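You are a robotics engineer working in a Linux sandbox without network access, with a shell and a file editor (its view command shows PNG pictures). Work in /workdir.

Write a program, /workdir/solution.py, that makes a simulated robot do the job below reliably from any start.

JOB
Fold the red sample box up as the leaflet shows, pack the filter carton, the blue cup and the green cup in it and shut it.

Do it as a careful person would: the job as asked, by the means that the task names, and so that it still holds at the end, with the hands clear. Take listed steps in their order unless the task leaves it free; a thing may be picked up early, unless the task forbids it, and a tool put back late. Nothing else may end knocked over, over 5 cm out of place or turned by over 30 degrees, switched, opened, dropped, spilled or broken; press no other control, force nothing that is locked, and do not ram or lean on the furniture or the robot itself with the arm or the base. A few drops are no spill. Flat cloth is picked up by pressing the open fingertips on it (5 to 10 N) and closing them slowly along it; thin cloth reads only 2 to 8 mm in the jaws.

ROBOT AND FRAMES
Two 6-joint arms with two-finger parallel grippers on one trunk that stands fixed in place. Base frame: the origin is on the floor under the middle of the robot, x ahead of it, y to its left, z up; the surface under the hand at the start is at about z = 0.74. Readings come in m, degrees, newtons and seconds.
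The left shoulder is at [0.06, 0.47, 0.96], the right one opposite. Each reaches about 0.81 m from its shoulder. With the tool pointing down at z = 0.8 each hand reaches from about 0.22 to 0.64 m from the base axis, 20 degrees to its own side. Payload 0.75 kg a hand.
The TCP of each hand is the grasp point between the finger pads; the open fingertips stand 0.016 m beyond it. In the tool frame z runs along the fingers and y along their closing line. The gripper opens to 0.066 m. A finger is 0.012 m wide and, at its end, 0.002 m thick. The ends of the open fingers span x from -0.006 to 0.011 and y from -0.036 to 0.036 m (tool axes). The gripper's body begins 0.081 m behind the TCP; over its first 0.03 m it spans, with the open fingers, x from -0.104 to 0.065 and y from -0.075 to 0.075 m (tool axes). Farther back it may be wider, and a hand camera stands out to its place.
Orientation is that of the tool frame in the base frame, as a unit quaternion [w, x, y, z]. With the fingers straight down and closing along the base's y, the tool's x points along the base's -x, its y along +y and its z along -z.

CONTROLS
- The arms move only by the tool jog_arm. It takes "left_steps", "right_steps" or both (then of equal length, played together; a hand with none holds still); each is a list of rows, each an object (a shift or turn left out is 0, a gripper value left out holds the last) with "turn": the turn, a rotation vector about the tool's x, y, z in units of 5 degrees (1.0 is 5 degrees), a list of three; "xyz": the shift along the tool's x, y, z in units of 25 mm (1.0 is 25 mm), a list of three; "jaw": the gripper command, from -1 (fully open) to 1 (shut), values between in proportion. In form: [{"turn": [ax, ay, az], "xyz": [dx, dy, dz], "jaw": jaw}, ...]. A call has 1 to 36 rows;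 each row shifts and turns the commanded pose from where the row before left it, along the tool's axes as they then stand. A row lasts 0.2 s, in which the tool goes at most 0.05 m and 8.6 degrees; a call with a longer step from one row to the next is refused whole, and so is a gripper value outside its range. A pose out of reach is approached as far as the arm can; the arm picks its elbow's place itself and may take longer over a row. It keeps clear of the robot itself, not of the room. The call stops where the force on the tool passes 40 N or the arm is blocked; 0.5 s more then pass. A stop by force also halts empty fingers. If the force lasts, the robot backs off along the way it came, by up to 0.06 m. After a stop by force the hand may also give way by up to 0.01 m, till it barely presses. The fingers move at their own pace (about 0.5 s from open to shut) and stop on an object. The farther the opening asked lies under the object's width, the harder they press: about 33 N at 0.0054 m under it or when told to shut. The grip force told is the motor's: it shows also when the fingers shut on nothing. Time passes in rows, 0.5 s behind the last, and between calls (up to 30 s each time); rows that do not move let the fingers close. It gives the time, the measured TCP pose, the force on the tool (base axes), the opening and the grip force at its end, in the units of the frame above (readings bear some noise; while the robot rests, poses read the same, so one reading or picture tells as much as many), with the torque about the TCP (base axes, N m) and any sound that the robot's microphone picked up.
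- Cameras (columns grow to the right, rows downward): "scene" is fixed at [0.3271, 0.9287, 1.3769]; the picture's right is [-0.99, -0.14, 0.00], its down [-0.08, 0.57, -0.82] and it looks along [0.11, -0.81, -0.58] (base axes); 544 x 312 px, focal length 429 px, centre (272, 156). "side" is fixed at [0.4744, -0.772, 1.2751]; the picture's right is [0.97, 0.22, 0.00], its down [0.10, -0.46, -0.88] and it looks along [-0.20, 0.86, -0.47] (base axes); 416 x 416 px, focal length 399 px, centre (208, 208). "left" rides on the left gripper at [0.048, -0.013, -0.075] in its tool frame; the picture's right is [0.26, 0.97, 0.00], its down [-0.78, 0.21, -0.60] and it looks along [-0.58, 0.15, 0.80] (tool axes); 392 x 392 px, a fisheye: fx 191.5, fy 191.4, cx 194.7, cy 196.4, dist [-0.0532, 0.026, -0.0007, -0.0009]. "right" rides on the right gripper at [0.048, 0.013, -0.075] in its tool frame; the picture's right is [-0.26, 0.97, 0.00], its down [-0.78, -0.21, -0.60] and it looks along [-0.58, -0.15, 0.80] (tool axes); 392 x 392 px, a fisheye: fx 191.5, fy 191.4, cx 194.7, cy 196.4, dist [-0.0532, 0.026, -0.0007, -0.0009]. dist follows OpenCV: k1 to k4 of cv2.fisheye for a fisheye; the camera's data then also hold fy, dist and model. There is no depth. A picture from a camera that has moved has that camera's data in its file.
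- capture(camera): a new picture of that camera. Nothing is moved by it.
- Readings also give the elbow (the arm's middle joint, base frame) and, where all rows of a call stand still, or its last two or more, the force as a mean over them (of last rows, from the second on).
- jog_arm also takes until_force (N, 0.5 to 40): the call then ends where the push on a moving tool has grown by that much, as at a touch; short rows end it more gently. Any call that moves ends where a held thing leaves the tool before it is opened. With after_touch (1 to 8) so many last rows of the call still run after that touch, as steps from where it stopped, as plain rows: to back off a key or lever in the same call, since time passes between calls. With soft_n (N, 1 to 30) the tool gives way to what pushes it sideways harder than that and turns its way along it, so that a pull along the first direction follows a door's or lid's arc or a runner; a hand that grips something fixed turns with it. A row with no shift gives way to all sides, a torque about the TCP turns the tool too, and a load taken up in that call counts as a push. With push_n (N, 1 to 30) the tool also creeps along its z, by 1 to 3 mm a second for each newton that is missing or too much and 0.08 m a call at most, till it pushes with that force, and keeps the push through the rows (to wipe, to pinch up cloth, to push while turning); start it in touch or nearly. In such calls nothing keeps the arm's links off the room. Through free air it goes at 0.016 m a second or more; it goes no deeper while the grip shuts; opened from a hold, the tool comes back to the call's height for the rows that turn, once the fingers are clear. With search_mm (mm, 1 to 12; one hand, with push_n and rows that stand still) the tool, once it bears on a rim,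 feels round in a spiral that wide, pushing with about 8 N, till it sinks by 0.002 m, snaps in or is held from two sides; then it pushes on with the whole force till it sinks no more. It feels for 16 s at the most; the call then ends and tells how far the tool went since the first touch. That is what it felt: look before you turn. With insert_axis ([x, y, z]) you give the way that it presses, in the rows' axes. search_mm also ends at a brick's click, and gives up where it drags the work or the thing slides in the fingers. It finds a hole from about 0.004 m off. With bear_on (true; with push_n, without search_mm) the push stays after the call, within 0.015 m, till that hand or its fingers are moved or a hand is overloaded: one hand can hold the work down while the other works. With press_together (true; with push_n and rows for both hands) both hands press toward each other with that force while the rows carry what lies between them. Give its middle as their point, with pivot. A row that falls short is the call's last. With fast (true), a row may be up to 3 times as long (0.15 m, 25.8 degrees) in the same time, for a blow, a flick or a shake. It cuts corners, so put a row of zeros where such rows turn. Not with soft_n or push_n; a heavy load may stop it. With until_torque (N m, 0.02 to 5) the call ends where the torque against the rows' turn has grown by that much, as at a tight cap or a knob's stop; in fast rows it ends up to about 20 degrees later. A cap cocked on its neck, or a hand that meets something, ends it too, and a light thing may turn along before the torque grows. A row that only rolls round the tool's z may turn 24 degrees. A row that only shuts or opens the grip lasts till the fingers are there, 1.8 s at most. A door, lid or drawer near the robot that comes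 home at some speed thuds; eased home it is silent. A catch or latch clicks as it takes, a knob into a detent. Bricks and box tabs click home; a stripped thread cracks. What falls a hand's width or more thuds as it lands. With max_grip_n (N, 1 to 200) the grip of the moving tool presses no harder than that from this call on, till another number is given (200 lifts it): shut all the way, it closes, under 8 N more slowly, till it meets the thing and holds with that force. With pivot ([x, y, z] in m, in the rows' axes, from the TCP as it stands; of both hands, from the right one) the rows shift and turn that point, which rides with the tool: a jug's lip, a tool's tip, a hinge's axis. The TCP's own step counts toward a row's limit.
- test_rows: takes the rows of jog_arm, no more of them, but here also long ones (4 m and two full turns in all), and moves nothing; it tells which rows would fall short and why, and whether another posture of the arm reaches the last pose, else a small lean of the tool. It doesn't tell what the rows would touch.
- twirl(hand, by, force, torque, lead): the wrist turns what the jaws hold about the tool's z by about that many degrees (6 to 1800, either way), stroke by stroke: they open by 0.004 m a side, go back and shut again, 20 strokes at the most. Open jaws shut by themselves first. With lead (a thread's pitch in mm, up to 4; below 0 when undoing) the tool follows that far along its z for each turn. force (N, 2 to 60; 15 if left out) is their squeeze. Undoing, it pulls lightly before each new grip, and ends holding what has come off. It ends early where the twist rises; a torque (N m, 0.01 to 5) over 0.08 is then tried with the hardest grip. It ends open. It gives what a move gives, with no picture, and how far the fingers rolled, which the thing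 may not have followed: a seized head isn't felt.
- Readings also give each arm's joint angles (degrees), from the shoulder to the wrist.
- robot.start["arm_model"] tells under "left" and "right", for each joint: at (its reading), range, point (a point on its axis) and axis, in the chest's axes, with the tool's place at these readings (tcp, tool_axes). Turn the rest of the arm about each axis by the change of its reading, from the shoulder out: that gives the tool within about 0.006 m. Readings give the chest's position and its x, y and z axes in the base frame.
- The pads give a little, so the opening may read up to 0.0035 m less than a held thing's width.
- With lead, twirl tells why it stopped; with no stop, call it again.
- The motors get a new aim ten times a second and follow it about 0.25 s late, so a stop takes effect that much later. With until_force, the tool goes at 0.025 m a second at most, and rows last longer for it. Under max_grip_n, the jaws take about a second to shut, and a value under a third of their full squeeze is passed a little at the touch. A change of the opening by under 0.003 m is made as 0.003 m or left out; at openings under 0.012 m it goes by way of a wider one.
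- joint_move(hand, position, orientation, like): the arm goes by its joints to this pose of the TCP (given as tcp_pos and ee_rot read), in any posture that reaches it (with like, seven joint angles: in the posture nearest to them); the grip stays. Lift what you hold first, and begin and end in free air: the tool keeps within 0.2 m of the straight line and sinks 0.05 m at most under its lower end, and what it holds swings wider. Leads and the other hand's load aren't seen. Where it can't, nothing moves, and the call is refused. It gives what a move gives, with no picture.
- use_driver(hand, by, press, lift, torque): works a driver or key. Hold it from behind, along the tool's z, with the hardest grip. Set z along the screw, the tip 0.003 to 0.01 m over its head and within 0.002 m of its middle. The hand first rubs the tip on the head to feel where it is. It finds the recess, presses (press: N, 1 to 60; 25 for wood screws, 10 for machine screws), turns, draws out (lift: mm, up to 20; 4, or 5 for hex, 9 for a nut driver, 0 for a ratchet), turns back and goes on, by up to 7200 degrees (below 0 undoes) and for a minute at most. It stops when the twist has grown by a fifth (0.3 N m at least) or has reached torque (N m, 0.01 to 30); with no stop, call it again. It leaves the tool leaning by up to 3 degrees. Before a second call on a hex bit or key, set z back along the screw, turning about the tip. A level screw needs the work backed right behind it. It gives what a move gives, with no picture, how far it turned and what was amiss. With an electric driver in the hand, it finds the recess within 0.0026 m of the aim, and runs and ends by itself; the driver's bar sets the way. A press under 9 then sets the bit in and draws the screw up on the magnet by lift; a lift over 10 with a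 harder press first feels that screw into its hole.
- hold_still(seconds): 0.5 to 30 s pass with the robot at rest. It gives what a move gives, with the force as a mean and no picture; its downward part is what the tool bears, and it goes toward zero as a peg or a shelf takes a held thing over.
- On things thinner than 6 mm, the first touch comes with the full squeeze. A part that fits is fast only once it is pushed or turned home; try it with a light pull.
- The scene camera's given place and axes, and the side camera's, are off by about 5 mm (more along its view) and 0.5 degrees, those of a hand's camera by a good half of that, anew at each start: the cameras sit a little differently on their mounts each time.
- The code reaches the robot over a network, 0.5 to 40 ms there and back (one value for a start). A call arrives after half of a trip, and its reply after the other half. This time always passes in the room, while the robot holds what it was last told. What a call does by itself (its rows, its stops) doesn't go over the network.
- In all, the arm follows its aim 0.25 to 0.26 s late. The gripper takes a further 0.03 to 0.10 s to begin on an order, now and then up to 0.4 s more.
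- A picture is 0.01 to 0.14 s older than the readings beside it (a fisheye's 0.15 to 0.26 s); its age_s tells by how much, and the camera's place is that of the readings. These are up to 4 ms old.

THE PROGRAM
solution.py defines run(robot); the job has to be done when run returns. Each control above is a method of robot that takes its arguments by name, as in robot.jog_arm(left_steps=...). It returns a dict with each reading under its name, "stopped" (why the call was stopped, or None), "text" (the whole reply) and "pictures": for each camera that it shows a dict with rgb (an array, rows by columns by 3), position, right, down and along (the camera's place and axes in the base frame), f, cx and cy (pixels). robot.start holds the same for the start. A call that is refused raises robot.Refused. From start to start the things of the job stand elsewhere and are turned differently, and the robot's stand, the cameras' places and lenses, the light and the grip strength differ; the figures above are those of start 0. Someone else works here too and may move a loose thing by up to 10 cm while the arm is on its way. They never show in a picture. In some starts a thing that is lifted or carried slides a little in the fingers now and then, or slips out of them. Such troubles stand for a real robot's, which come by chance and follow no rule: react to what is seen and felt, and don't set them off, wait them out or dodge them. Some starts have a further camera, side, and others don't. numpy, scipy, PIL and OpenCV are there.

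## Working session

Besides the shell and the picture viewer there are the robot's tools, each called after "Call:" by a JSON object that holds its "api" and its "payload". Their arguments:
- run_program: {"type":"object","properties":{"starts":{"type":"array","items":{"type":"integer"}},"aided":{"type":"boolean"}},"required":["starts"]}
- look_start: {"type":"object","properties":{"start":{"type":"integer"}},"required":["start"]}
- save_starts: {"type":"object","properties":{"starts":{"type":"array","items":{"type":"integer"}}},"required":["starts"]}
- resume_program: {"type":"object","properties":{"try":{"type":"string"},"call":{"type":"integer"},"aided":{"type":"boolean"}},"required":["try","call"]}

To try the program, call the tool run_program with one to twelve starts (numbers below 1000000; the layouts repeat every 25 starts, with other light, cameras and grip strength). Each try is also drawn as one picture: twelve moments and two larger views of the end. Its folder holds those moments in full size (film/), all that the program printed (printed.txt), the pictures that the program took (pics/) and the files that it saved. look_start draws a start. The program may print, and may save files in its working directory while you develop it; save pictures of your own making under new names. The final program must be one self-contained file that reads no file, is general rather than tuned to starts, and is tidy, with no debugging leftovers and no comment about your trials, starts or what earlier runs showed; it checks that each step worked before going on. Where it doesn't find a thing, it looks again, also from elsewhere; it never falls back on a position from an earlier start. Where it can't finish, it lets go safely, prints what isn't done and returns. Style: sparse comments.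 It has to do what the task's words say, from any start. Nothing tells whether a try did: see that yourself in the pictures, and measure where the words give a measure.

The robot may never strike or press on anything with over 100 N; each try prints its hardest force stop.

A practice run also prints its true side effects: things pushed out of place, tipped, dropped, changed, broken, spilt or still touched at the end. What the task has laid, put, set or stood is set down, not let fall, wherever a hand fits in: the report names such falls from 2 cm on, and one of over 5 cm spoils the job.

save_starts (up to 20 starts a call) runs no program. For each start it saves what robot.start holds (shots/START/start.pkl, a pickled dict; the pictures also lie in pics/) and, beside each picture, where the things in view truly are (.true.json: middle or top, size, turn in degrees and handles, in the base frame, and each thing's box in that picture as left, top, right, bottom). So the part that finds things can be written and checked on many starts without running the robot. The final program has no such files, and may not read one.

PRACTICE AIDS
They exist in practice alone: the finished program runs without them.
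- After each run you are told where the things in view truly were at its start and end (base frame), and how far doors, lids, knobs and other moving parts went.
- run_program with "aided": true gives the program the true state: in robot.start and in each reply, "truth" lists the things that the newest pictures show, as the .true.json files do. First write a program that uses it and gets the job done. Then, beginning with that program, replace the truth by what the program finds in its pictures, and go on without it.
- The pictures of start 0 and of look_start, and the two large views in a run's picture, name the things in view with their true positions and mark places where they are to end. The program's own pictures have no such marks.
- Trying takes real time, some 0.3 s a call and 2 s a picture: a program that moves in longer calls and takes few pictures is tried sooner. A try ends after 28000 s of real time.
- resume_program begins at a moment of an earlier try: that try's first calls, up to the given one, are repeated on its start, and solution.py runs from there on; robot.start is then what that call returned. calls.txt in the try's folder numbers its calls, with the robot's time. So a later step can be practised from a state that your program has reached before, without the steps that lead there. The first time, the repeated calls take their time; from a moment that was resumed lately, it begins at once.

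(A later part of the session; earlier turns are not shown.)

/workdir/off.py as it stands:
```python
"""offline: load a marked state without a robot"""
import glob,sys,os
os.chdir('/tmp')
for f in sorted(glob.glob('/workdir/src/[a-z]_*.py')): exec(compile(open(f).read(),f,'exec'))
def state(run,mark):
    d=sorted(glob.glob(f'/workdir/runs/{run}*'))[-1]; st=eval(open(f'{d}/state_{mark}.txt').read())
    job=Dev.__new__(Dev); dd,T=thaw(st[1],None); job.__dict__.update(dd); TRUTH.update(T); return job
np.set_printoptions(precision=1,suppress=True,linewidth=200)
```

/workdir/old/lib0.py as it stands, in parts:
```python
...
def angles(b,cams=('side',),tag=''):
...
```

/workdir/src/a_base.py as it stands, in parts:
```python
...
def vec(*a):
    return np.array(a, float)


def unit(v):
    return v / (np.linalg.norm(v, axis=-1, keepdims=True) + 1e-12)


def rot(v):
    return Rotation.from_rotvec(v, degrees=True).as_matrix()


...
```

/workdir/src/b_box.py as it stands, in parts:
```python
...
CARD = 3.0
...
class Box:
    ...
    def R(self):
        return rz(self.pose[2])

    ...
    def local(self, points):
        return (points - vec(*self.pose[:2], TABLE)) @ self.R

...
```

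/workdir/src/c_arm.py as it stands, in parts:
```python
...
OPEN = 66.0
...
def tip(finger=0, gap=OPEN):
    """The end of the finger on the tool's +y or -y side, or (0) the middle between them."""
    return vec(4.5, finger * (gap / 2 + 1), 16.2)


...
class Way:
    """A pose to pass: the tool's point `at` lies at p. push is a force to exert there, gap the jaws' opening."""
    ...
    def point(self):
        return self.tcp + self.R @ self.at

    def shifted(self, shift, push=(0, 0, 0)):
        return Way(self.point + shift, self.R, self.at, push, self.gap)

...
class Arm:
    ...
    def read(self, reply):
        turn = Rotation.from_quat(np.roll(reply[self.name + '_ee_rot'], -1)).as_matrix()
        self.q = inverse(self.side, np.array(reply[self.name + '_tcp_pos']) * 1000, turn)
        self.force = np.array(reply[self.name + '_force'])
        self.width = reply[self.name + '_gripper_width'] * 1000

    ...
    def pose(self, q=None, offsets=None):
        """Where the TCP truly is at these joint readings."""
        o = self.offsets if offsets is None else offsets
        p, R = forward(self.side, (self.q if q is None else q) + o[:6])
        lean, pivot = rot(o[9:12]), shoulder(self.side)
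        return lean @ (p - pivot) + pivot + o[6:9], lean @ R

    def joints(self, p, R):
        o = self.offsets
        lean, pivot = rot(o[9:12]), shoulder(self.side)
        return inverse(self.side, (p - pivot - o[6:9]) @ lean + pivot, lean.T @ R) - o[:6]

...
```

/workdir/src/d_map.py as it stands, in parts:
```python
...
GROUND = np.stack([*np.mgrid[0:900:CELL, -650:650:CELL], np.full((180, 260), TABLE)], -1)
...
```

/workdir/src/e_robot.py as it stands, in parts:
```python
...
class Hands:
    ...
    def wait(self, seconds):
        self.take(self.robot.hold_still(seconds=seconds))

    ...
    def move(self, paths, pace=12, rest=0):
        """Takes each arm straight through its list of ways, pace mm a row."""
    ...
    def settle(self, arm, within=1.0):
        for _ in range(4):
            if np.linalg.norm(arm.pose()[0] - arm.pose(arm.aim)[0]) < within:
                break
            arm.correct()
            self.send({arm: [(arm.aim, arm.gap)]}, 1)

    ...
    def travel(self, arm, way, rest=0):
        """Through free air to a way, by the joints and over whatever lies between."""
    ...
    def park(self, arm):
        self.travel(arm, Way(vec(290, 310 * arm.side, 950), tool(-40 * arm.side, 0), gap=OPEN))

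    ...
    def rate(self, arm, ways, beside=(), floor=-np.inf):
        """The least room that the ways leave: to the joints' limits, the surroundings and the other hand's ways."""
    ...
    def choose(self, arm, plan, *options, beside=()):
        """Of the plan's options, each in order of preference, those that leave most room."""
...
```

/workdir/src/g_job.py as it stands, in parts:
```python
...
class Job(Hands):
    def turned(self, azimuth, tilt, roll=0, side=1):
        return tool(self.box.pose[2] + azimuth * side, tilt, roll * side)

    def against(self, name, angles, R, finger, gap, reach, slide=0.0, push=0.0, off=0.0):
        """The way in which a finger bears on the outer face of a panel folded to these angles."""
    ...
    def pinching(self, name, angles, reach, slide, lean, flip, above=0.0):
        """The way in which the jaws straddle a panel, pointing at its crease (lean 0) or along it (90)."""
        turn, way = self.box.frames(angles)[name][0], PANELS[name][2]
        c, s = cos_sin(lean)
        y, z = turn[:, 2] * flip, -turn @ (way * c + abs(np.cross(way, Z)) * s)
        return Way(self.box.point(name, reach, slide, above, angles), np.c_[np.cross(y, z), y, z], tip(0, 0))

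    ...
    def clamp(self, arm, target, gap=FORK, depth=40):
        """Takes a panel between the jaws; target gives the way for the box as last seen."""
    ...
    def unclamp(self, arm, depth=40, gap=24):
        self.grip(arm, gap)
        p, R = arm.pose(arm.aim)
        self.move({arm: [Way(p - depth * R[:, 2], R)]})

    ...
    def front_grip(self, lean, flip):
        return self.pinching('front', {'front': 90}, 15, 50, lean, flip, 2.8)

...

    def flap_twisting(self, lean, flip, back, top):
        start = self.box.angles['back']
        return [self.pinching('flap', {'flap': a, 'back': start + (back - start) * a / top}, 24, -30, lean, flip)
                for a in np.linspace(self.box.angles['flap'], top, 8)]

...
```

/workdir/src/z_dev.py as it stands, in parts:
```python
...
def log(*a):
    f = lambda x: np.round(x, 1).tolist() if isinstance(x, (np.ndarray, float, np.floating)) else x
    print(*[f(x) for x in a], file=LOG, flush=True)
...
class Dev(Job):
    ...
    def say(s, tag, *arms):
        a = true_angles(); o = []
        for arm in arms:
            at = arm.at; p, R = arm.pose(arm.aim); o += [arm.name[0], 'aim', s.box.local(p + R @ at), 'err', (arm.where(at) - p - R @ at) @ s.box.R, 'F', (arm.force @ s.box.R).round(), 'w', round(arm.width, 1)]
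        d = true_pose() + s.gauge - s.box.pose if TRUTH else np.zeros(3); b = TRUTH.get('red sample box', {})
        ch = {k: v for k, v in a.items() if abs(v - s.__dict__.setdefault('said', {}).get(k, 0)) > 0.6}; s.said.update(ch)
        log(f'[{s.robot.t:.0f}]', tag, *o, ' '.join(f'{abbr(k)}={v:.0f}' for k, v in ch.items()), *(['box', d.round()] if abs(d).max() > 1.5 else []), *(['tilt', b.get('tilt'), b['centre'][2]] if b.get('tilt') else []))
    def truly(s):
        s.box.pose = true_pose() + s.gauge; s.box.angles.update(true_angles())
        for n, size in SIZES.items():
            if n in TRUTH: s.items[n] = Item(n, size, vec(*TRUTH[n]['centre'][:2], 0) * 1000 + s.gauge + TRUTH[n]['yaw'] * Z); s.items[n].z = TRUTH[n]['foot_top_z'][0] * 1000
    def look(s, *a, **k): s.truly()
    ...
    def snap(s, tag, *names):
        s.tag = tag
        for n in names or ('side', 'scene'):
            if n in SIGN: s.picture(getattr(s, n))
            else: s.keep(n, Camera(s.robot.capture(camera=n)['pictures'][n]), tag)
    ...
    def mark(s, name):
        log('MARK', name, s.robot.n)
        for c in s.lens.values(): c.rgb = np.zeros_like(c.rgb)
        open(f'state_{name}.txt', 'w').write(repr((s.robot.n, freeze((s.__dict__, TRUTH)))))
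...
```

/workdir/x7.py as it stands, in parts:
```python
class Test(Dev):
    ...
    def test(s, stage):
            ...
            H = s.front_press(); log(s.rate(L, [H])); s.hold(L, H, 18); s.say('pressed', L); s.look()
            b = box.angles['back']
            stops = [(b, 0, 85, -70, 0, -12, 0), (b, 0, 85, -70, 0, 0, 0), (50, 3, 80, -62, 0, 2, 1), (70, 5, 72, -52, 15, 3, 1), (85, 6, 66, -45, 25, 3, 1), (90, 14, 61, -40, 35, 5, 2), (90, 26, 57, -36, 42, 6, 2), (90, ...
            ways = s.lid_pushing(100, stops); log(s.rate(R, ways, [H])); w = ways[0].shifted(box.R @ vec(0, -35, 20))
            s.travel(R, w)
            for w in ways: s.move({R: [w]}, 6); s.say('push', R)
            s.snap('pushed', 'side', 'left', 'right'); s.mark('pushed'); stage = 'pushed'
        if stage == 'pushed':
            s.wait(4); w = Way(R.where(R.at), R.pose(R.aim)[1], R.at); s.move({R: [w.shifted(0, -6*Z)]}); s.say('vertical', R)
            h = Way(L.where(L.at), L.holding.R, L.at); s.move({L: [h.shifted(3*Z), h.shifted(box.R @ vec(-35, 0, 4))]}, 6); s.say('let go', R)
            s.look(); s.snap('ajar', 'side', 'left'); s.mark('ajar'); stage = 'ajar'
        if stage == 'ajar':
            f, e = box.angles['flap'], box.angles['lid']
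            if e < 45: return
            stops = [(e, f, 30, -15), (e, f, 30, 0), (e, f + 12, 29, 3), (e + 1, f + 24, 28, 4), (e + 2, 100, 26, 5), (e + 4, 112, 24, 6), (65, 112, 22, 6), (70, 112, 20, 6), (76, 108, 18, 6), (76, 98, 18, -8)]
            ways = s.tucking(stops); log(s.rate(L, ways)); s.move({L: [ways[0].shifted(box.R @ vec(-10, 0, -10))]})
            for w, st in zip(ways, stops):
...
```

Call:
{"api": "resume_program", "payload": {"try": "049_start2", "call": 367, "aided": true}}

```text
start 2: the program ran to its end; ended at 735 s after 23 calls; force stops 0; side effects: none; picture: runs/053_start2/film.png
truly, at the start (base frame, m): red sample box middle [0.388, -0.023, 0.741], turned -85.0 degrees; filter carton middle [0.5, 0.246, 0.755], turned 0.0 degrees; red sample box inside top [0.39, -0.023, 0.743], turned -85.0 degrees; blue cup middle [0.348, -0.228, 0.756], turned -110.0 degrees; green cup middle [0.498, -0.216, 0.754], turned 70.0 degrees; red sample box right side middle [0.399, -0.139, 0.741], turned to 0.0 degrees (shut 90.0, open 0.0); red sample box left side middle [0.378, 0.093, 0.741], turned to 0.0 degrees (shut 90.0, open 0.0); red sample box right back ear middle [0.486, -0.131, 0.741], turned to 0.0 degrees (shut 90.0, open 0.0); red sample box left front ear middle [0.289, 0.085, 0.741], turned to -0.0 degrees (shut 90.0, open 0.0); red sample box right front ear middle [0.309, -0.146, 0.741], turned to -0.0 degrees (shut 90.0, open 0.0); red sample box front wall middle [0.3, -0.031, 0.741], turned to -0.0 degrees (shut 90.0, open 0.0); red sample box left back ear middle [0.466, 0.1, 0.741], turned to 0.0 degrees (shut 90.0, open 0.0); red sample box wall top middle [0.272, -0.033, 0.741], turned to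 -0.0 degrees (shut 90.0, open 0.0); red sample box right lid wing middle [0.572, -0.112, 0.741], turned to 0.0 degrees (shut 90.0, open 0.0); red sample box inner wall middle [0.245, -0.035, 0.741], turned to -0.0 degrees (shut 90.0, open 0.0); red sample box back wall middle [0.477, -0.015, 0.741], turned to -0.0 degrees (shut 90.0, open 0.0)
truly, at the end (base frame, m): red sample box middle [0.411, -0.033, 0.741], turned -110.0 degrees; filter carton middle [0.5, 0.246, 0.755], turned 0.0 degrees; red sample box inside top [0.413, -0.034, 0.743], turned -110.0 degrees; blue cup middle [0.328, -0.451, 0.756], turned -134.0 degrees; green cup middle [0.417, -0.451, 0.754], turned 42.0 degrees; red sample box right side middle [0.381, -0.12, 0.766], turned to 88.7 degrees (shut 90.0, open 0.0); red sample box right back ear middle [0.449, -0.115, 0.767], turned to 85.6 degrees (shut 90.0, open 0.0); red sample box front wall middle [0.351, -0.011, 0.766], turned to 89.5 degrees (shut 90.0, open 0.0); red sample box wall top middle [0.354, -0.013, 0.791], turned to 80.4 degrees (shut 90.0, open 0.0); red sample box inner wall middle [0.358, -0.014, 0.768], turned to 98.7 degrees (shut 90.0, open 0.0); red sample box right lid wing middle [0.513, -0.163, 0.825], turned to 85.7 degrees (shut 90.0, open 0.0); red sample box back wall middle [0.49, -0.061, 0.757], turned to 38.6 degrees (shut 90.0, open 0.0); red sample box lid middle [0.551, -0.083, 0.809], turned to -0.0 degrees (shut 90.0, open 0.0); red sample box left back ear middle [0.492, 0.007, 0.767], turned to 85.4 degrees (shut 90.0, open 0.0); red sample box left side middle [0.442, 0.054, 0.766], turned to 88.7 degrees (shut 90.0, open 0.0); red sample box lid flap middle [0.59, -0.096, 0.865], turned to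 66.7 degrees (shut 90.0, open 0.0)
truly, parts that move: red sample box right side turns from 90 (shut) to 0 (open) degrees: 0 at the start, 0 to 88.8 on the way, 88.7 at the end; red sample box left side turns from 90 (shut) to 0 (open) degrees: 0 at the start, 0 to 88.8 on the way, 88.7 at the end; red sample box right back ear turns from 90 (shut) to 0 (open) degrees: 0 at the start, 0 to 87.1 on the way, 85.6 at the end; red sample box left front ear turns from 90 (shut) to 0 (open) degrees: -0 at the start, -0 to 89.6 on the way, 89.6 at the end; red sample box right front ear turns from 90 (shut) to 0 (open) degrees: -0 at the start, -0 to -0 on the way, -0 at the end; red sample box front wall turns from 90 (shut) to 0 (open) degrees: -0 at the start, -0 to 89.5 on the way, 89.5 at the end; red sample box left back ear turns from 90 (shut) to 0 (open) degrees: 0 at the start, 0 to 86 on the way, 85.4 at the end; red sample box wall top turns from 90 (shut) to 0 (open) degrees: -0 at the start, -0 to 80.4 on the way, 80.4 at the end
```

```bash
cd /workdir && ./L; python3 show.py side,left -c 4 -s 340
```

```text
11.4
[706] pressed l aim [-62.0, -30.0, 56.4] err [-0.9, 1.0, -1.8] F [-3.0, 3.0, 19.0] w 50.0 inner=99 back=32
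29.5
[713] push r aim [203.6, -70.0, 31.5] err [2.0, 0.8, -1.2] F [-9.0, -7.0, 6.0] w 61.6 
[714] push r aim [197.2, -70.0, 41.6] err [1.9, 1.5, -4.2] F [14.0, 8.0, -10.0] w 61.6 
[716] push r aim [178.2, -62.0, 76.9] err [-2.6, 3.2, -4.0] F [13.0, 9.0, -8.0] w 61.6 back=46 box [5.0, 6.0, 3.0]
[719] push r aim [124.2, -52.0, 110.4] err [-3.9, 4.3, -2.0] F [10.0, 8.0, -6.0] w 61.6 back=61 beR=87 lid=2 box [17.0, 37.0, 0.0] tilt 2 0.7
[721] push r aim [87.0, -45.0, 116.7] err [-3.7, 2.2, -2.1] F [9.0, 7.0, -8.0] w 61.6 back=57 box [27.0, 42.0, 0.0] tilt 20 0.8
[722] push r aim [62.7, -40.0, 113.0] err [-10.4, 3.6, -4.0] F [9.0, 8.0, -7.0] w 61.6 back=37 beR=86 lid=-0 box [41.0, 43.0, 2.0] tilt 37 0.8
[724] push r aim [44.6, -36.0, 104.5] err [-11.7, 3.1, -5.7] F [5.0, 6.0, -3.0] w 61.6 beL=85 box [40.0, 44.0, 2.0] tilt 36 0.8
[725] push r aim [35.7, -33.0, 96.9] err [-9.4, 1.6, -6.9] F [1.0, -0.0, 4.0] w 61.6  box [36.0, 45.0, 2.0] tilt 29 0.8
[726] push r aim [29.4, -31.0, 89.8] err [-7.6, -0.2, -7.3] F [2.0, 1.0, 3.0] w 61.6  box [32.0, 46.0, 2.0] tilt 21 0.8
[727] push r aim [25.3, -30.0, 82.7] err [-4.5, -0.4, -6.5] F [2.0, 2.0, 4.0] w 61.6 back=39 box [27.0, 48.0, 2.0]
MARK pushed 385
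[732] vertical r aim [20.0, -31.0, 75.0] err [0.2, -0.8, -6.2] F [2.0, 2.0, 4.0] w 61.6  box [27.0, 48.0, 2.0]
[735] let go r aim [20.0, -31.0, 75.0] err [-0.3, -0.9, -6.8] F [2.0, 0.0, 4.0] w 61.6  box [27.0, 48.0, 2.0]
MARK ajar 390
END 390 735.1 real 18
```

View /workdir/v/a.png

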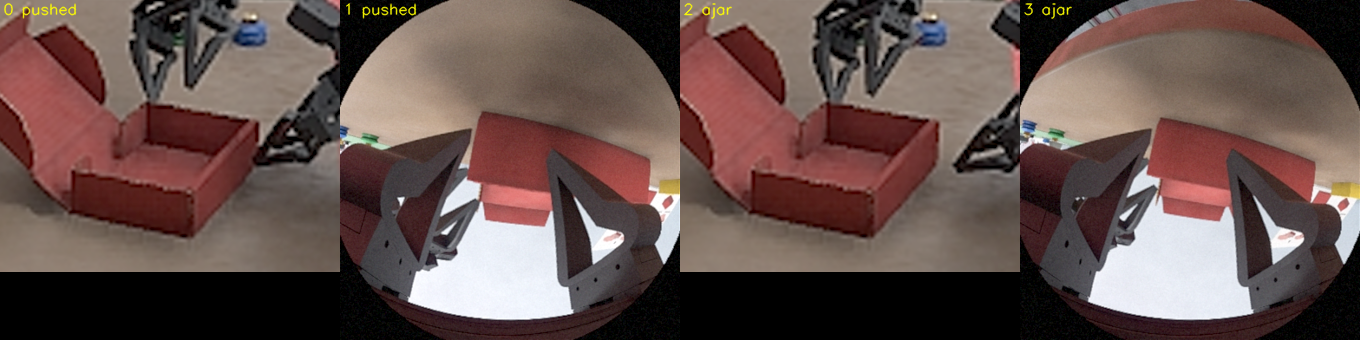

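```bash
cd /workdir && python3 - <<'EOF'
s=open('x7.py').read()
s=s.replace("""            s.wait(4); w = Way""","""            for r, g, roll, y in ((80, 20., 10, -18), (70, 40., 25, -22), (60, 55., 38, -26), (50, 62., 45, -30)):
                s.move({R: [s.against('lid', {'back': 90, 'lid': 55}, s.turned(100, 50, roll), 1, g, r, y, 4)]}, 4); s.say('straddle', R)
            s.wait(2); w = Way""")
open('x7.py','w').write(s)
EOF
./mk x7.py 052 pushed
```

```text
runs/052_start2 MARK pushed 385
```

Call:
{"api": "resume_program", "payload": {"try": "052_start2", "call": 385, "aided": true}}

```text
start 2: the program ran to its end; ended at 740 s after 9 calls; force stops 0; side effects: sample box lid is still touched; picture: runs/054_start2/film.png
truly, at the start (base frame, m): red sample box middle [0.388, -0.023, 0.741], turned -85.0 degrees; filter carton middle [0.5, 0.246, 0.755], turned 0.0 degrees; red sample box inside top [0.39, -0.023, 0.743], turned -85.0 degrees; blue cup middle [0.348, -0.228, 0.756], turned -110.0 degrees; green cup middle [0.498, -0.216, 0.754], turned 70.0 degrees; red sample box right side middle [0.399, -0.139, 0.741], turned to 0.0 degrees (shut 90.0, open 0.0); red sample box left side middle [0.378, 0.093, 0.741], turned to 0.0 degrees (shut 90.0, open 0.0); red sample box right back ear middle [0.486, -0.131, 0.741], turned to 0.0 degrees (shut 90.0, open 0.0); red sample box left front ear middle [0.289, 0.085, 0.741], turned to -0.0 degrees (shut 90.0, open 0.0); red sample box right front ear middle [0.309, -0.146, 0.741], turned to -0.0 degrees (shut 90.0, open 0.0); red sample box front wall middle [0.3, -0.031, 0.741], turned to -0.0 degrees (shut 90.0, open 0.0); red sample box left back ear middle [0.466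, 0.1, 0.741], turned to 0.0 degrees (shut 90.0, open 0.0); red sample box wall top middle [0.272, -0.033, 0.741], turned to -0.0 degrees (shut 90.0, open 0.0); red sample box right lid wing middle [0.572, -0.112, 0.741], turned to 0.0 degrees (shut 90.0, open 0.0); red sample box inner wall middle [0.245, -0.035, 0.741], turned to -0.0 degrees (shut 90.0, open 0.0); red sample box back wall middle [0.477, -0.015, 0.741], turned to -0.0 degrees (shut 90.0, open 0.0)
truly, at the end (base frame, m): red sample box middle [0.319, -0.042, 0.741], turned -127.0 degrees; filter carton middle [0.5, 0.246, 0.755], turned 0.0 degrees; red sample box inside top [0.32, -0.043, 0.743], turned -127.0 degrees; blue cup middle [0.328, -0.451, 0.756], turned -134.0 degrees; green cup middle [0.417, -0.451, 0.754], turned 42.0 degrees; red sample box wall top middle [0.27, -0.005, 0.791], turned to 80.1 degrees (shut 90.0, open 0.0); red sample box inner wall middle [0.273, -0.007, 0.768], turned to 99.0 degrees (shut 90.0, open 0.0); red sample box lid middle [0.394, -0.1, 0.84], turned to 33.2 degrees (shut 90.0, open 0.0); red sample box front wall middle [0.268, -0.003, 0.766], turned to 89.5 degrees (shut 90.0, open 0.0); red sample box back wall middle [0.381, -0.09, 0.762], turned to 54.3 degrees (shut 90.0, open 0.0); red sample box left side middle [0.374, 0.031, 0.766], turned to 88.8 degrees (shut 90.0, open 0.0); red sample box right lid wing middle [0.327, -0.159, 0.844], turned to 85.8 degrees (shut 90.0, open 0.0); red sample box right back ear middle [0.329, -0.131, 0.767], turned to 86.5 degrees (shut 90.0, open 0.0); red sample box right side middle [0.263, -0.115, 0.766], turned to 88.8 degrees (shut 90.0, open 0.0); red sample box lid flap middle [0.382, -0.09, 0.908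], turned to 65.7 degrees (shut 90.0, open 0.0); red sample box left back ear middle [0.407, -0.028, 0.767], turned to 86.5 degrees (shut 90.0, open 0.0)
truly, parts that move: red sample box right side turns from 90 (shut) to 0 (open) degrees: 0 at the start, 0 to 88.8 on the way, 88.8 at the end; red sample box left side turns from 90 (shut) to 0 (open) degrees: 0 at the start, 0 to 88.8 on the way, 88.8 at the end; red sample box right back ear turns from 90 (shut) to 0 (open) degrees: 0 at the start, 0 to 90.1 on the way, 86.5 at the end; red sample box left front ear turns from 90 (shut) to 0 (open) degrees: -0 at the start, -0 to 90.7 on the way, 89.6 at the end; red sample box right front ear turns from 90 (shut) to 0 (open) degrees: -0 at the start, -0 to -0 on the way, -0 at the end; red sample box front wall turns from 90 (shut) to 0 (open) degrees: -0 at the start, -0 to 90.5 on the way, 89.5 at the end; red sample box left back ear turns from 90 (shut) to 0 (open) degrees: 0 at the start, 0 to 88.1 on the way, 86.5 at the end; red sample box wall top turns from 90 (shut) to 0 (open) degrees: -0 at the start, -0 to 80.1 on the way, 80.1 at the end
```

```bash
cd /workdir && ./L; python3 show.py side,left -c 4 -s 340
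```

```text
[729] straddle r aim [1.7, -18.0, 100.9] err [-5.8, 3.1, -1.7] F [-4.0, -6.0, 5.0] w 19.8 lid=58 beL=90
[731] straddle r aim [10.0, -22.0, 95.5] err [-4.7, 2.7, -1.8] F [-3.0, -4.0, 5.0] w 40.0 flap=66
[733] straddle r aim [18.3, -26.0, 89.8] err [-5.0, 4.0, -1.5] F [-5.0, -6.0, 5.0] w 55.8 
[734] straddle r aim [26.4, -30.0, 84.0] err [-3.3, 4.0, -1.0] F [-3.0, -5.0, 6.0] w 61.6 
[738] vertical r aim [23.2, -25.9, 82.9] err [2.2, 1.1, -2.1] F [-2.0, -6.0, 7.0] w 61.6 
[740] let go r aim [23.2, -25.9, 82.9] err [-0.4, 1.8, -4.2] F [-2.0, -4.0, 4.0] w 61.6 lid=33 wR=86 back=54 beR=86 box [-68.0, 38.0, -17.0]
MARK ajar 394
END 394 740.4 real 8
```

View /workdir/v/a.png

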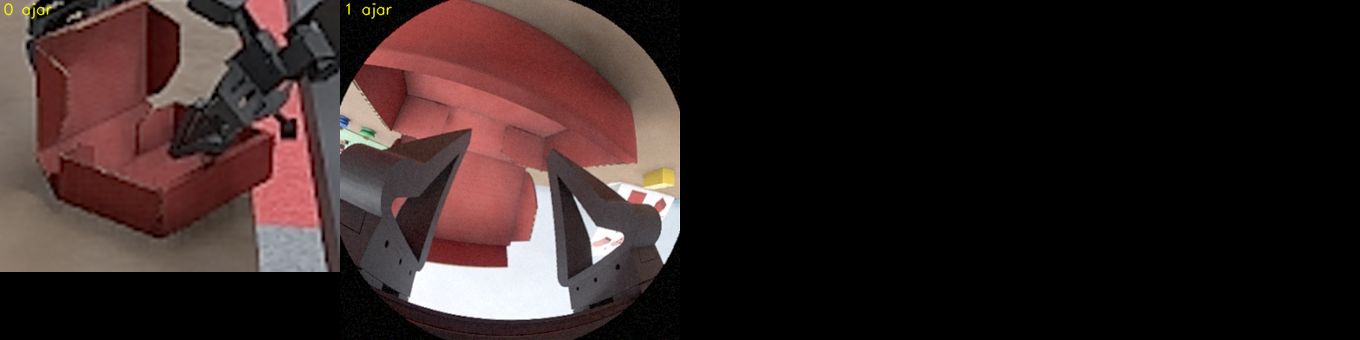

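```bash
cd /workdir
python3 - <<'EOF'
s=open('/workdir/src/g_job.py').read()
i=s.index("    def flap_twisting")
s=s[:i]+'''    def flap_twisting(self, lean, flip, low):
        start = self.box.angles['back']
        stops = [(start + (low - start) * t, 0, self.box.angles['flap'] * (1 - t) + 118 * t) for t in np.linspace(0, 1, 6)]
        stops += [(low + 10, 2, 85), (55, 5, 66), (75, 8, 60), (90, 14, 55), (70, 10, 60), (54, 8, 66)]
        return [self.pinching('flap', {'back': back, 'lid': lid, 'flap': flap}, 24, -30, lean, flip) for back, lid, flap in stops]

    def wedge(self, angles, on_lid, on_flap, lean, flip, slide=-30.0):
        """The way in which one fingertip bears on the lid and the other on the flap, these far from their crease."""
        a = self.box.point('lid', 118 - on_lid, slide, -CARD / 2, angles)
        b = self.box.point('flap', on_flap, slide, -CARD / 2, angles)
        y = unit(b - a)
        z = rot(y * lean) @ np.cross(y, self.box.R @ Y)
        return Way((a + b) / 2, np.c_[np.cross(y * flip, z), y * flip, z], tip(0, 0), gap=np.linalg.norm(b - a))

    def folding_flap(self, lean, flip):
        rest = self.box.angles['flap']
        return [self.wedge({'flap': flap}, on_lid, on_flap, lean, flip)
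                for flap, on_lid, on_flap in ((rest, 13, 33), (85, 16, 32), (100, 19, 30), (120, 22, 28), (138, 25, 26))]

    def shutting(self, lean, flip, stops):
        return [self.wedge({'back': back, 'lid': lid, 'flap': 138}, 25, 26, lean, flip) for back, lid in stops]
'''
open('/workdir/src/g_job.py','w').write(s)
EOF
cat > t19.py <<'EOF'
from off import *
job=state('045','wings'); job.items={}; job.stand=np.full(GROUND.shape[:2],500.); job.truly(); job.items={}
box=job.box; L,R=job.arms; A=dict(box.angles); print(A['back'],A['flap'])
for a in job.arms: a.offsets*=0
S=[(70,10),(88,14),(90,30),(90,45),(90,60),(90,76)]
box.angles.update(back=54,lid=8,flap=67)
for w in job.folding_flap(0,1)+job.shutting(0,1,S): print(box.local(w.point), w.R[:,2]@box.R, round(w.gap))
print(job.wedge({},13,33,20,1).R[:,2]@box.R)
for yaw in (-35,-50,-65,-80):
 for y in (-60,-110,-160):
  o=[]
  for x in (300,340,380):
    box.pose=vec(x,y,yaw); r=[]; box.angles.update(A)
    def c(*a,**k): v=job.choose(*a,**k); r.append((*v,max(-9,round(job.room)))); return v
    h=c(L,lambda l,f:[job.pinching('front',{'front':90},15,50,l,f,2.8)],(0,15),(1,-1)); H=[job.pinching('front',{'front':90},15,50,*h,2.8)]
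    c(R,job.flap_twisting,(-15,-30,-45),(1,-1),(30,),beside=H)
    box.angles.update(back=54,lid=8,flap=67)
    c(R,lambda l,f:job.folding_flap(l,f)+job.shutting(l,f,S),(0,15,-15,30,-30),(1,-1))
    o.append(' '.join(','.join(map(str,v)) for v in r))
  print(yaw,y,' | '.join(o))
EOF
python3 t19.py
```

```text
39.2 -1.2
[136.  -30.  152.5] [-0.9  0.  -0.4] 42
[132.1 -30.  147.3] [-0.9 -0.  -0.5] 39
[130.4 -30.  141.9] [-0.8 -0.  -0.6] 35
[129.7 -30.  135.5] [-0.7 -0.  -0.7] 28
[130.5 -30.  130.2] [-0.7  0.  -0.7] 21
[ 89.1 -30.  143.9] [-0.5 -0.  -0.9] 21
[ 37.4 -30.  142.9] [-0.1 -0.  -1. ] 21
[  8.5 -30.  129.7] [ 0.2 -0.  -1. ] 21
[-10.1 -30.  112.6] [ 0.4  0.  -0.9] 21
[-23.7 -30.   91.3] [ 0.7 -0.  -0.7] 21
[-31.5 -30.   65.6] [ 0.8  0.  -0.5] 21
[-0.9 -0.3 -0.3]
-35 -60 15,1,29 -30,1,30,-9 0,1,-9 | 0,1,30 -30,1,30,-9 0,1,-2 | 15,1,29 -30,1,30,-9 -15,1,11
-35 -110 15,1,29 -30,1,30,-9 0,1,-9 | 15,1,23 -30,1,30,-9 0,1,-2 | 15,-1,12 -30,1,30,5 -15,1,17
-35 -160 15,-1,12 -15,1,30,16 0,1,-9 | 15,-1,0 -15,1,30,16 0,1,-2 | 15,-1,-9 -15,1,30,7 -15,1,16
-50 -60 0,1,30 -30,1,30,-9 0,1,-9 | 0,1,30 -30,1,30,-9 0,1,1 | 0,1,21 -30,1,30,-9 -15,1,16
-50 -110 15,1,22 -30,1,30,-9 15,1,-1 | 15,1,12 -30,1,30,-9 0,1,7 | 15,1,-3 -30,1,30,-9 -15,1,22
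-50 -160 15,1,-1 -30,1,30,-9 15,1,-1 | 0,1,-9 -30,1,30,-9 0,1,7 | 0,1,-9 -30,1,30,-9 -15,1,22
-65 -60 0,1,30 -30,1,30,-9 -15,1,-9 | 0,1,25 -30,1,30,-9 -15,1,-5 | 0,1,15 -30,1,30,-9 -30,1,8
-65 -110 0,1,14 -30,1,30,-9 0,1,-7 | 0,1,3 -30,1,30,-9 0,1,3 | 0,1,-9 -30,1,30,-9 -15,1,13
-65 -160 0,1,-9 -30,1,30,-9 15,1,6 | 0,1,-9 -30,1,30,-9 0,1,22 | 0,1,-9 -30,1,30,-9 -15,1,28
-80 -60 0,1,28 -30,1,30,-9 0,1,-9 | 0,1,18 -30,1,30,-9 -30,1,-9 | 0,1,5 -30,1,30,-9 -30,1,-9
-80 -110 0,1,6 -30,1,30,-9 -15,1,-7 | 0,1,-9 -30,1,30,-9 -15,1,-4 | 0,1,-9 -30,1,30,-9 -30,1,-9
-80 -160 0,1,-9 -30,1,30,-9 0,1,11 | 0,1,-9 -30,1,30,-9 -15,1,15 | 0,1,-9 -30,1,30,-9 -15,1,12
```

```bash
cd /workdir && cat > t20.py <<'EOF'
from off import *
job=state('045','wings'); job.items={}; job.stand=np.full(GROUND.shape[:2],500.); job.truly(); job.items={}
box=job.box; L,R=job.arms; A=dict(box.angles)
for a in job.arms: a.offsets*=0
box.pose=vec(365,-85,-45); H=[job.pinching('front',{'front':90},15,50,15,1,2.8)]; print(job.rate(L,H))
for lean in (-30,-45):
 for w in job.flap_twisting(lean,1,30): print(lean,box.local(w.point), R.joints(w.tcp,w.R).round(), round(job.rate(R,[w])), round(job.rate(R,[w],H)))
S=[(70,10),(88,14),(90,30),(90,45),(90,60),(90,76)]
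for b,l in ((54,8),(40,0)):
 box.angles.update(back=b,lid=l,flap=67)
 for w in job.folding_flap(-15,1)[::2]+job.shutting(-15,1,S)*(b>50): print(box.local(w.point), R.joints(w.tcp,w.R).round(), round(job.rate(R,[w])), round(job.rate(R,[w],H)))
EOF
python3 t20.py
```

```text
20.120269163257348
-30 [212.3 -30.  121.8] [  4.  37.  90.  61.  74. -56.] 30 30
-30 [208.7 -30.  123.6] [ 10.  26.  99.  51.  55. -57.] 30 30
-30 [203.3 -30.  122.3] [ 19.  18. 108.  35.  34. -50.] 30 30
-30 [197.2 -30.  117.4] [ 30.  15. 115. -14.  18.  -7.] 8 8
-30 [191.8 -30.  109. ] [ 41.  19. 119. -81.  29.  56.] 29 29
-30 [188.3 -30.   97.7] [  50.   29.  119. -100.   52.   72.] 30 30
-30 [174.8 -30.  131.1] [ 44.  16. 119. -75.  32.  51.] 30 30
-30 [137.  -30.  163.2] [ 50.  12. 117. -64.  38.  43.] 30 30
-30 [ 71.9 -30.  180.4] [ 66.  18. 112. -73.  60.  52.] 30 12
-30 [ 13.  -30.  173.6] [ 77.  30. 104. -77.  78.  54.] 30 -8
-30 [ 82.9 -30.  179.2] [ 64.  16. 113. -72.  56.  51.] 30 15
-30 [133.4 -30.  164.2] [ 51.  12. 117. -66.  40.  45.] 30 30
-45 [212.3 -30.  121.8] [  3.  33. 105.  78.  65. -72.] 30 30
-45 [208.7 -30.  123.6] [  8.  23. 112.  76.  47. -81.] 30 30
-45 [203.3 -30.  122.3] [ 16.  16. 119.  79.  26. -94.] 23 23
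-45 [197.2 -30.  117.4] [  27.   14.  126.  150.    7. -173.] -40 -40
-45 [191.8 -30.  109. ] [  37.   18.  129. -136.   27.  107.] -13 -13
-45 [188.3 -30.   97.7] [  45.   28.  130. -130.   52.   95.] 0 0
-45 [174.8 -30.  131.1] [  40.   14.  129. -125.   27.   97.] 10 10
-45 [137.  -30.  163.2] [  47.    8.  128. -104.   27.   80.] 26 26
-45 [ 71.9 -30.  180.4] [ 64.  13. 125. -95.  51.  71.] 30 30
-45 [ 13.  -30.  173.6] [ 77.  25. 118. -93.  69.  66.] 30 -2
-45 [ 82.9 -30.  179.2] [ 62.  12. 126. -96.  47.  72.] 30 30
-45 [133.4 -30.  164.2] [  49.    9.  128. -104.   30.   80.] 30 30
[136.  -30.  152.5] [ 11.  42.  83.  63.  92. -45.] 30 30
[130.4 -30.  141.9] [ 14.  35.  88.  54.  81. -45.] 30 30
[130.5 -30.  130.2] [ 16.  33.  90.  50.  74. -45.] 30 30
[ 89.1 -30.  143.9] [ 27.  22.  98.  37.  59. -33.] 30 30
[ 37.4 -30.  142.9] [ 44.  16. 102.   9.  47.  -5.] 30 30
[  8.5 -30.  129.7] [ 57.  19. 100. -19.  49.  22.] 30 -4
[-10.1 -30.  112.6] [ 67.  26.  97. -36.  57.  38.] 30 -19
[-23.7 -30.   91.3] [ 73.  35.  92. -48.  68.  48.] 30 -16
[-31.5 -30.   65.6] [ 78.  48.  84. -57.  80.  53.] 12 -8
[183.3 -30.  120.1] [  5.  63.  66.  75. 110. -41.] 3 3
[174.1 -30.  112.4] [  7.  55.  73.  65.  99. -46.] 19 19
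[169.9 -30.  101.4] [  8.  51.  76.  61.  93. -48.] 25 25
```

```bash
cd /workdir && sed -i 's/(75, 8, 60), (90, 14, 55), (70, 10, 60), (54, 8, 66)/(72, 8, 60), (85, 10, 58), (66, 6, 62), (48, 3, 66)/' src/g_job.py && cat > x7.py <<'EOF'
class Test(Dev):
    def slide(s, arm, grip, pose):
        start, ways = s.box.pose.copy(), []
        for t in np.linspace(0, 1, 6)[1:]:
            s.box.pose = start + (vec(*pose) - start) * t; ways.append(grip())
        s.move({arm: ways}, 8); s.settle(arm); s.say('slid', arm); s.look()
    def test(s, stage):
        L, R = s.arms; box = s.box; s.look(); s.stand = np.full(GROUND.shape[:2], 500.)
        grip = lambda: s.front_grip(0, 1)
        if stage == 'wings':
            s.slide(L, grip, (365, -80, -45)); s.move({L: [grip().shifted(0, -5*Z)]})
            o = (-30, 1, 30)
            s.clamp(R, lambda: s.flap_twisting(*o)[0]); s.say('shut', R); ways = s.flap_twisting(*o)
            s.move({R: ways[1:6]}); s.say('twisted', R); s.wait(6)
            for w in ways[6:10]: s.move({R: [w]}); s.say('raise', R)
            s.wait(7); s.move({R: ways[10:]}); s.unclamp(R); s.say('out'); s.look()
            s.snap('flap', 'side'); s.mark('flap'); stage = 'flap'
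        if stage == 'flap':
            ways = s.folding_flap(-10, 1); log(s.rate(R, ways)); w = ways[0].shifted(-30 * ways[0].R[:, 2]); w.gap = OPEN
            s.travel(R, w); w = ways[0].shifted(0); w.gap += 14; s.move({R: [w]}, 6); s.settle(R); s.say('at', R)
            for w in ways: s.move({R: [w]}, 4, 2); s.say('fold', R)
            s.snap('wedge', 'side', 'right'); s.mark('wedge'); stage = 'wedge'
        if stage == 'wedge':
            for w in s.shutting(-10, 1, [(62, 6), (75, 10), (88, 16)]): s.move({R: [w]}, 6); s.say('carry', R)
            s.unclamp(L, 55); s.say('let go', R); s.park(L); s.say('parked', R)
            for w in s.shutting(-10, 1, [(90, 25), (90, 35), (90, 45), (90, 55), (90, 65), (90, 75)]): s.move({R: [w]}, 6); s.say('carry', R)
            s.snap('down', 'side', 'right'); s.mark('down')
EOF
./mk x7.py 045 wings
```

```text
runs/045_start2 MARK wings 339
```

Call:
{"api": "resume_program", "payload": {"try": "045_start2", "call": 339, "aided": true}}

```text
start 2: the program ran to its end; ended at 742 s after 48 calls; force stops 0; side effects: none; picture: runs/055_start2/film.png
truly, at the start (base frame, m): red sample box middle [0.388, -0.023, 0.741], turned -85.0 degrees; filter carton middle [0.5, 0.246, 0.755], turned 0.0 degrees; red sample box inside top [0.39, -0.023, 0.743], turned -85.0 degrees; blue cup middle [0.348, -0.228, 0.756], turned -110.0 degrees; green cup middle [0.498, -0.216, 0.754], turned 70.0 degrees; red sample box right side middle [0.399, -0.139, 0.741], turned to 0.0 degrees (shut 90.0, open 0.0); red sample box left side middle [0.378, 0.093, 0.741], turned to 0.0 degrees (shut 90.0, open 0.0); red sample box right back ear middle [0.486, -0.131, 0.741], turned to 0.0 degrees (shut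 90.0, open 0.0); red sample box left front ear middle [0.289, 0.085, 0.741], turned to -0.0 degrees (shut 90.0, open 0.0); red sample box right front ear middle [0.309, -0.146, 0.741], turned to -0.0 degrees (shut 90.0, open 0.0); red sample box front wall middle [0.3, -0.031, 0.741], turned to -0.0 degrees (shut 90.0, open 0.0); red sample box left back ear middle [0.466, 0.1, 0.741], turned to 0.0 degrees (shut 90.0, open 0.0); red sample box wall top middle [0.272, -0.033, 0.741], turned to -0.0 degrees (shut 90.0, open 0.0); red sample box right lid wing middle [0.572, -0.112, 0.741], turned to 0.0 degrees (shut 90.0, open 0.0); red sample box inner wall middle [0.245, -0.035, 0.741], turned to -0.0 degrees (shut 90.0, open 0.0); red sample box back wall middle [0.477, -0.015, 0.741], turned to -0.0 degrees (shut 90.0, open 0.0)
truly, at the end (base frame, m): red sample box middle [0.362, -0.084, 0.741], turned -135.0 degrees; filter carton middle [0.5, 0.246, 0.755], turned 0.0 degrees; red sample box inside top [0.363, -0.085, 0.743], turned -135.0 degrees; blue cup middle [0.328, -0.451, 0.756], turned -134.0 degrees; green cup middle [0.417, -0.451, 0.754], turned 42.0 degrees; red sample box wall top middle [0.319, -0.04, 0.791], turned to 80.4 degrees (shut 90.0, open 0.0); red sample box inner wall middle [0.322, -0.043, 0.768], turned to 98.6 degrees (shut 90.0, open 0.0); red sample box front wall middle [0.317, -0.038, 0.766], turned to 89.5 degrees (shut 90.0, open 0.0); red sample box right front ear middle [0.274, -0.084, 0.767], turned to 89.6 degrees (shut 90.0, open 0.0); red sample box right side middle [0.296, -0.148, 0.766], turned to 88.8 degrees (shut 90.0, open 0.0); red sample box left front ear middle [0.364, 0.004, 0.767], turned to 89.6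 degrees (shut 90.0, open 0.0); red sample box right back ear middle [0.36, -0.174, 0.767], turned to 86.2 degrees (shut 90.0, open 0.0); red sample box left side middle [0.428, -0.019, 0.766], turned to 88.8 degrees (shut 90.0, open 0.0); red sample box back wall middle [0.42, -0.143, 0.757], turned to 38.6 degrees (shut 90.0, open 0.0); red sample box left back ear middle [0.452, -0.083, 0.767], turned to 86.1 degrees (shut 90.0, open 0.0); red sample box right lid wing middle [0.397, -0.245, 0.825], turned to 85.7 degrees (shut 90.0, open 0.0)
truly, parts that move: red sample box right side turns from 90 (shut) to 0 (open) degrees: 0 at the start, 0 to 88.8 on the way, 88.8 at the end; red sample box left side turns from 90 (shut) to 0 (open) degrees: 0 at the start, 0 to 88.8 on the way, 88.8 at the end; red sample box right back ear turns from 90 (shut) to 0 (open) degrees: 0 at the start, 0 to 86.4 on the way, 86.2 at the end; red sample box left front ear turns from 90 (shut) to 0 (open) degrees: -0 at the start, -0 to 89.8 on the way, 89.6 at the end; red sample box right front ear turns from 90 (shut) to 0 (open) degrees: -0 at the start, -0 to 89.6 on the way, 89.6 at the end; red sample box front wall turns from 90 (shut) to 0 (open) degrees: -0 at the start, -0 to 90.3 on the way, 89.5 at the end; red sample box left back ear turns from 90 (shut) to 0 (open) degrees: 0 at the start, 0 to 88.9 on the way, 86.1 at the end; red sample box wall top turns from 90 (shut) to 0 (open) degrees: -0 at the start, -0 to 81 on the way, 80.4 at the end
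```

```bash
cd /workdir && ./L; python3 show.py side,right -c 5 -s 320 -p 40 0 70 170
```

```text
[658] slid l aim [-61.3, 45.5, 32.7] err [1.0, -1.7, 0.2] F [-18.0, 4.0, 3.0] w 8.3  box [-0.0, -2.0, -0.0]
[666] shut r aim [226.1, -34.2, 130.7] err [-0.0, 0.3, -0.4] F [8.0, 9.0, -1.0] w 1.8 back=38
[672] twisted r aim [188.3, -30.0, 97.7] err [0.3, 1.6, 2.6] F [2.0, -9.0, 6.0] w 1.8 back=29 flap=116 lid=2
[680] raise r aim [174.8, -30.0, 131.1] err [-2.5, 2.5, 4.7] F [-1.0, 2.0, -8.0] w 1.8 flap=83
[682] raise r aim [137.0, -30.0, 163.2] err [-0.7, -0.0, 2.8] F [2.0, 2.0, -10.0] w 1.8 beL=87 back=57 flap=66 tilt 1 0.7
[684] raise r aim [81.2, -30.0, 179.7] err [2.1, -0.9, 2.1] F [4.0, -9.0, 1.0] w 1.8 front=90 beL=88 back=73 flap=62 lid=4 tilt 1 0.7
[685] raise r aim [36.6, -30.0, 178.8] err [19.3, -0.3, 3.3] F [5.0, -7.0, 2.0] w 1.8 beL=89 back=81 flap=61 lid=6
[698] out inner=100 front=90 top=81 beL=86 back=41 flap=64 lid=1 box [0.0, -2.0, 0.0]
MARK flap 360
-3.0
[710] at r aim [198.4, -28.4, 122.1] err [8.7, 4.1, 29.5] F [6.0, 6.0, 2.0] w 57.2 flap=75
[712] fold r aim [181.6, -30.0, 122.6] err [7.3, 4.3, 30.3] F [-2.0, -2.0, 4.0] w 42.1 flap=68
[713] fold r aim [175.4, -30.0, 118.8] err [10.9, 4.5, 31.1] F [12.0, 17.0, -8.0] w 39.2 
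[714] fold r aim [171.9, -30.0, 114.5] err [13.3, 3.6, 31.9] F [11.0, 15.0, -6.0] w 36.0 flap=71
[716] fold r aim [169.0, -30.0, 108.7] err [13.6, 3.3, 32.6] F [13.0, 16.0, -6.0] w 28.1 flap=78
[717] fold r aim [167.9, -30.0, 103.4] err [12.6, 2.6, 33.8] F [11.0, 11.0, -3.0] w 20.9 flap=84
MARK wedge 373
[720] carry r aim [115.2, -30.0, 137.3] err [14.4, 3.1, 36.9] F [9.0, 15.0, -3.0] w 20.9 back=55 flap=72 lid=2 feR=90
[722] carry r aim [76.6, -30.0, 145.5] err [15.3, 5.2, 42.9] F [4.0, 16.0, -0.0] w 20.9 back=39 flap=68 lid=0
[724] carry r aim [34.1, -30.0, 141.9] err [14.4, 6.9, 47.5] F [1.0, 9.0, -3.0] w 20.9 
[728] let go r aim [34.1, -30.0, 141.9] err [14.6, 7.3, 48.3] F [1.0, 7.0, -2.0] w 20.9 inner=99
[734] parked r aim [34.1, -30.0, 141.9] err [14.7, 7.8, 49.4] F [1.0, 9.0, -0.0] w 20.9 
[735] carry r aim [15.6, -30.0, 134.2] err [11.7, 7.9, 52.0] F [1.0, -3.0, 3.0] w 20.9 
[736] carry r aim [1.8, -30.0, 124.5] err [11.9, 7.6, 50.7] F [4.0, -12.0, -2.0] w 20.9 
[738] carry r aim [-10.1, -30.0, 112.6] err [9.8, 8.0, 51.8] F [5.0, -12.0, -1.0] w 20.9 
[739] carry r aim [-19.8, -30.0, 98.8] err [7.9, 7.7, 51.7] F [7.0, -12.0, 0.0] w 20.9 
[740] carry r aim [-26.9, -30.0, 83.5] err [6.4, 6.9, 53.4] F [7.0, -12.0, 0.0] w 20.9 
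[742] carry r aim [-31.3, -30.0, 67.2] err [6.3, 7.5, 53.6] F [8.0, -11.0, 3.0] w 20.9 
MARK down 387
END 387 741.7 real 39
```

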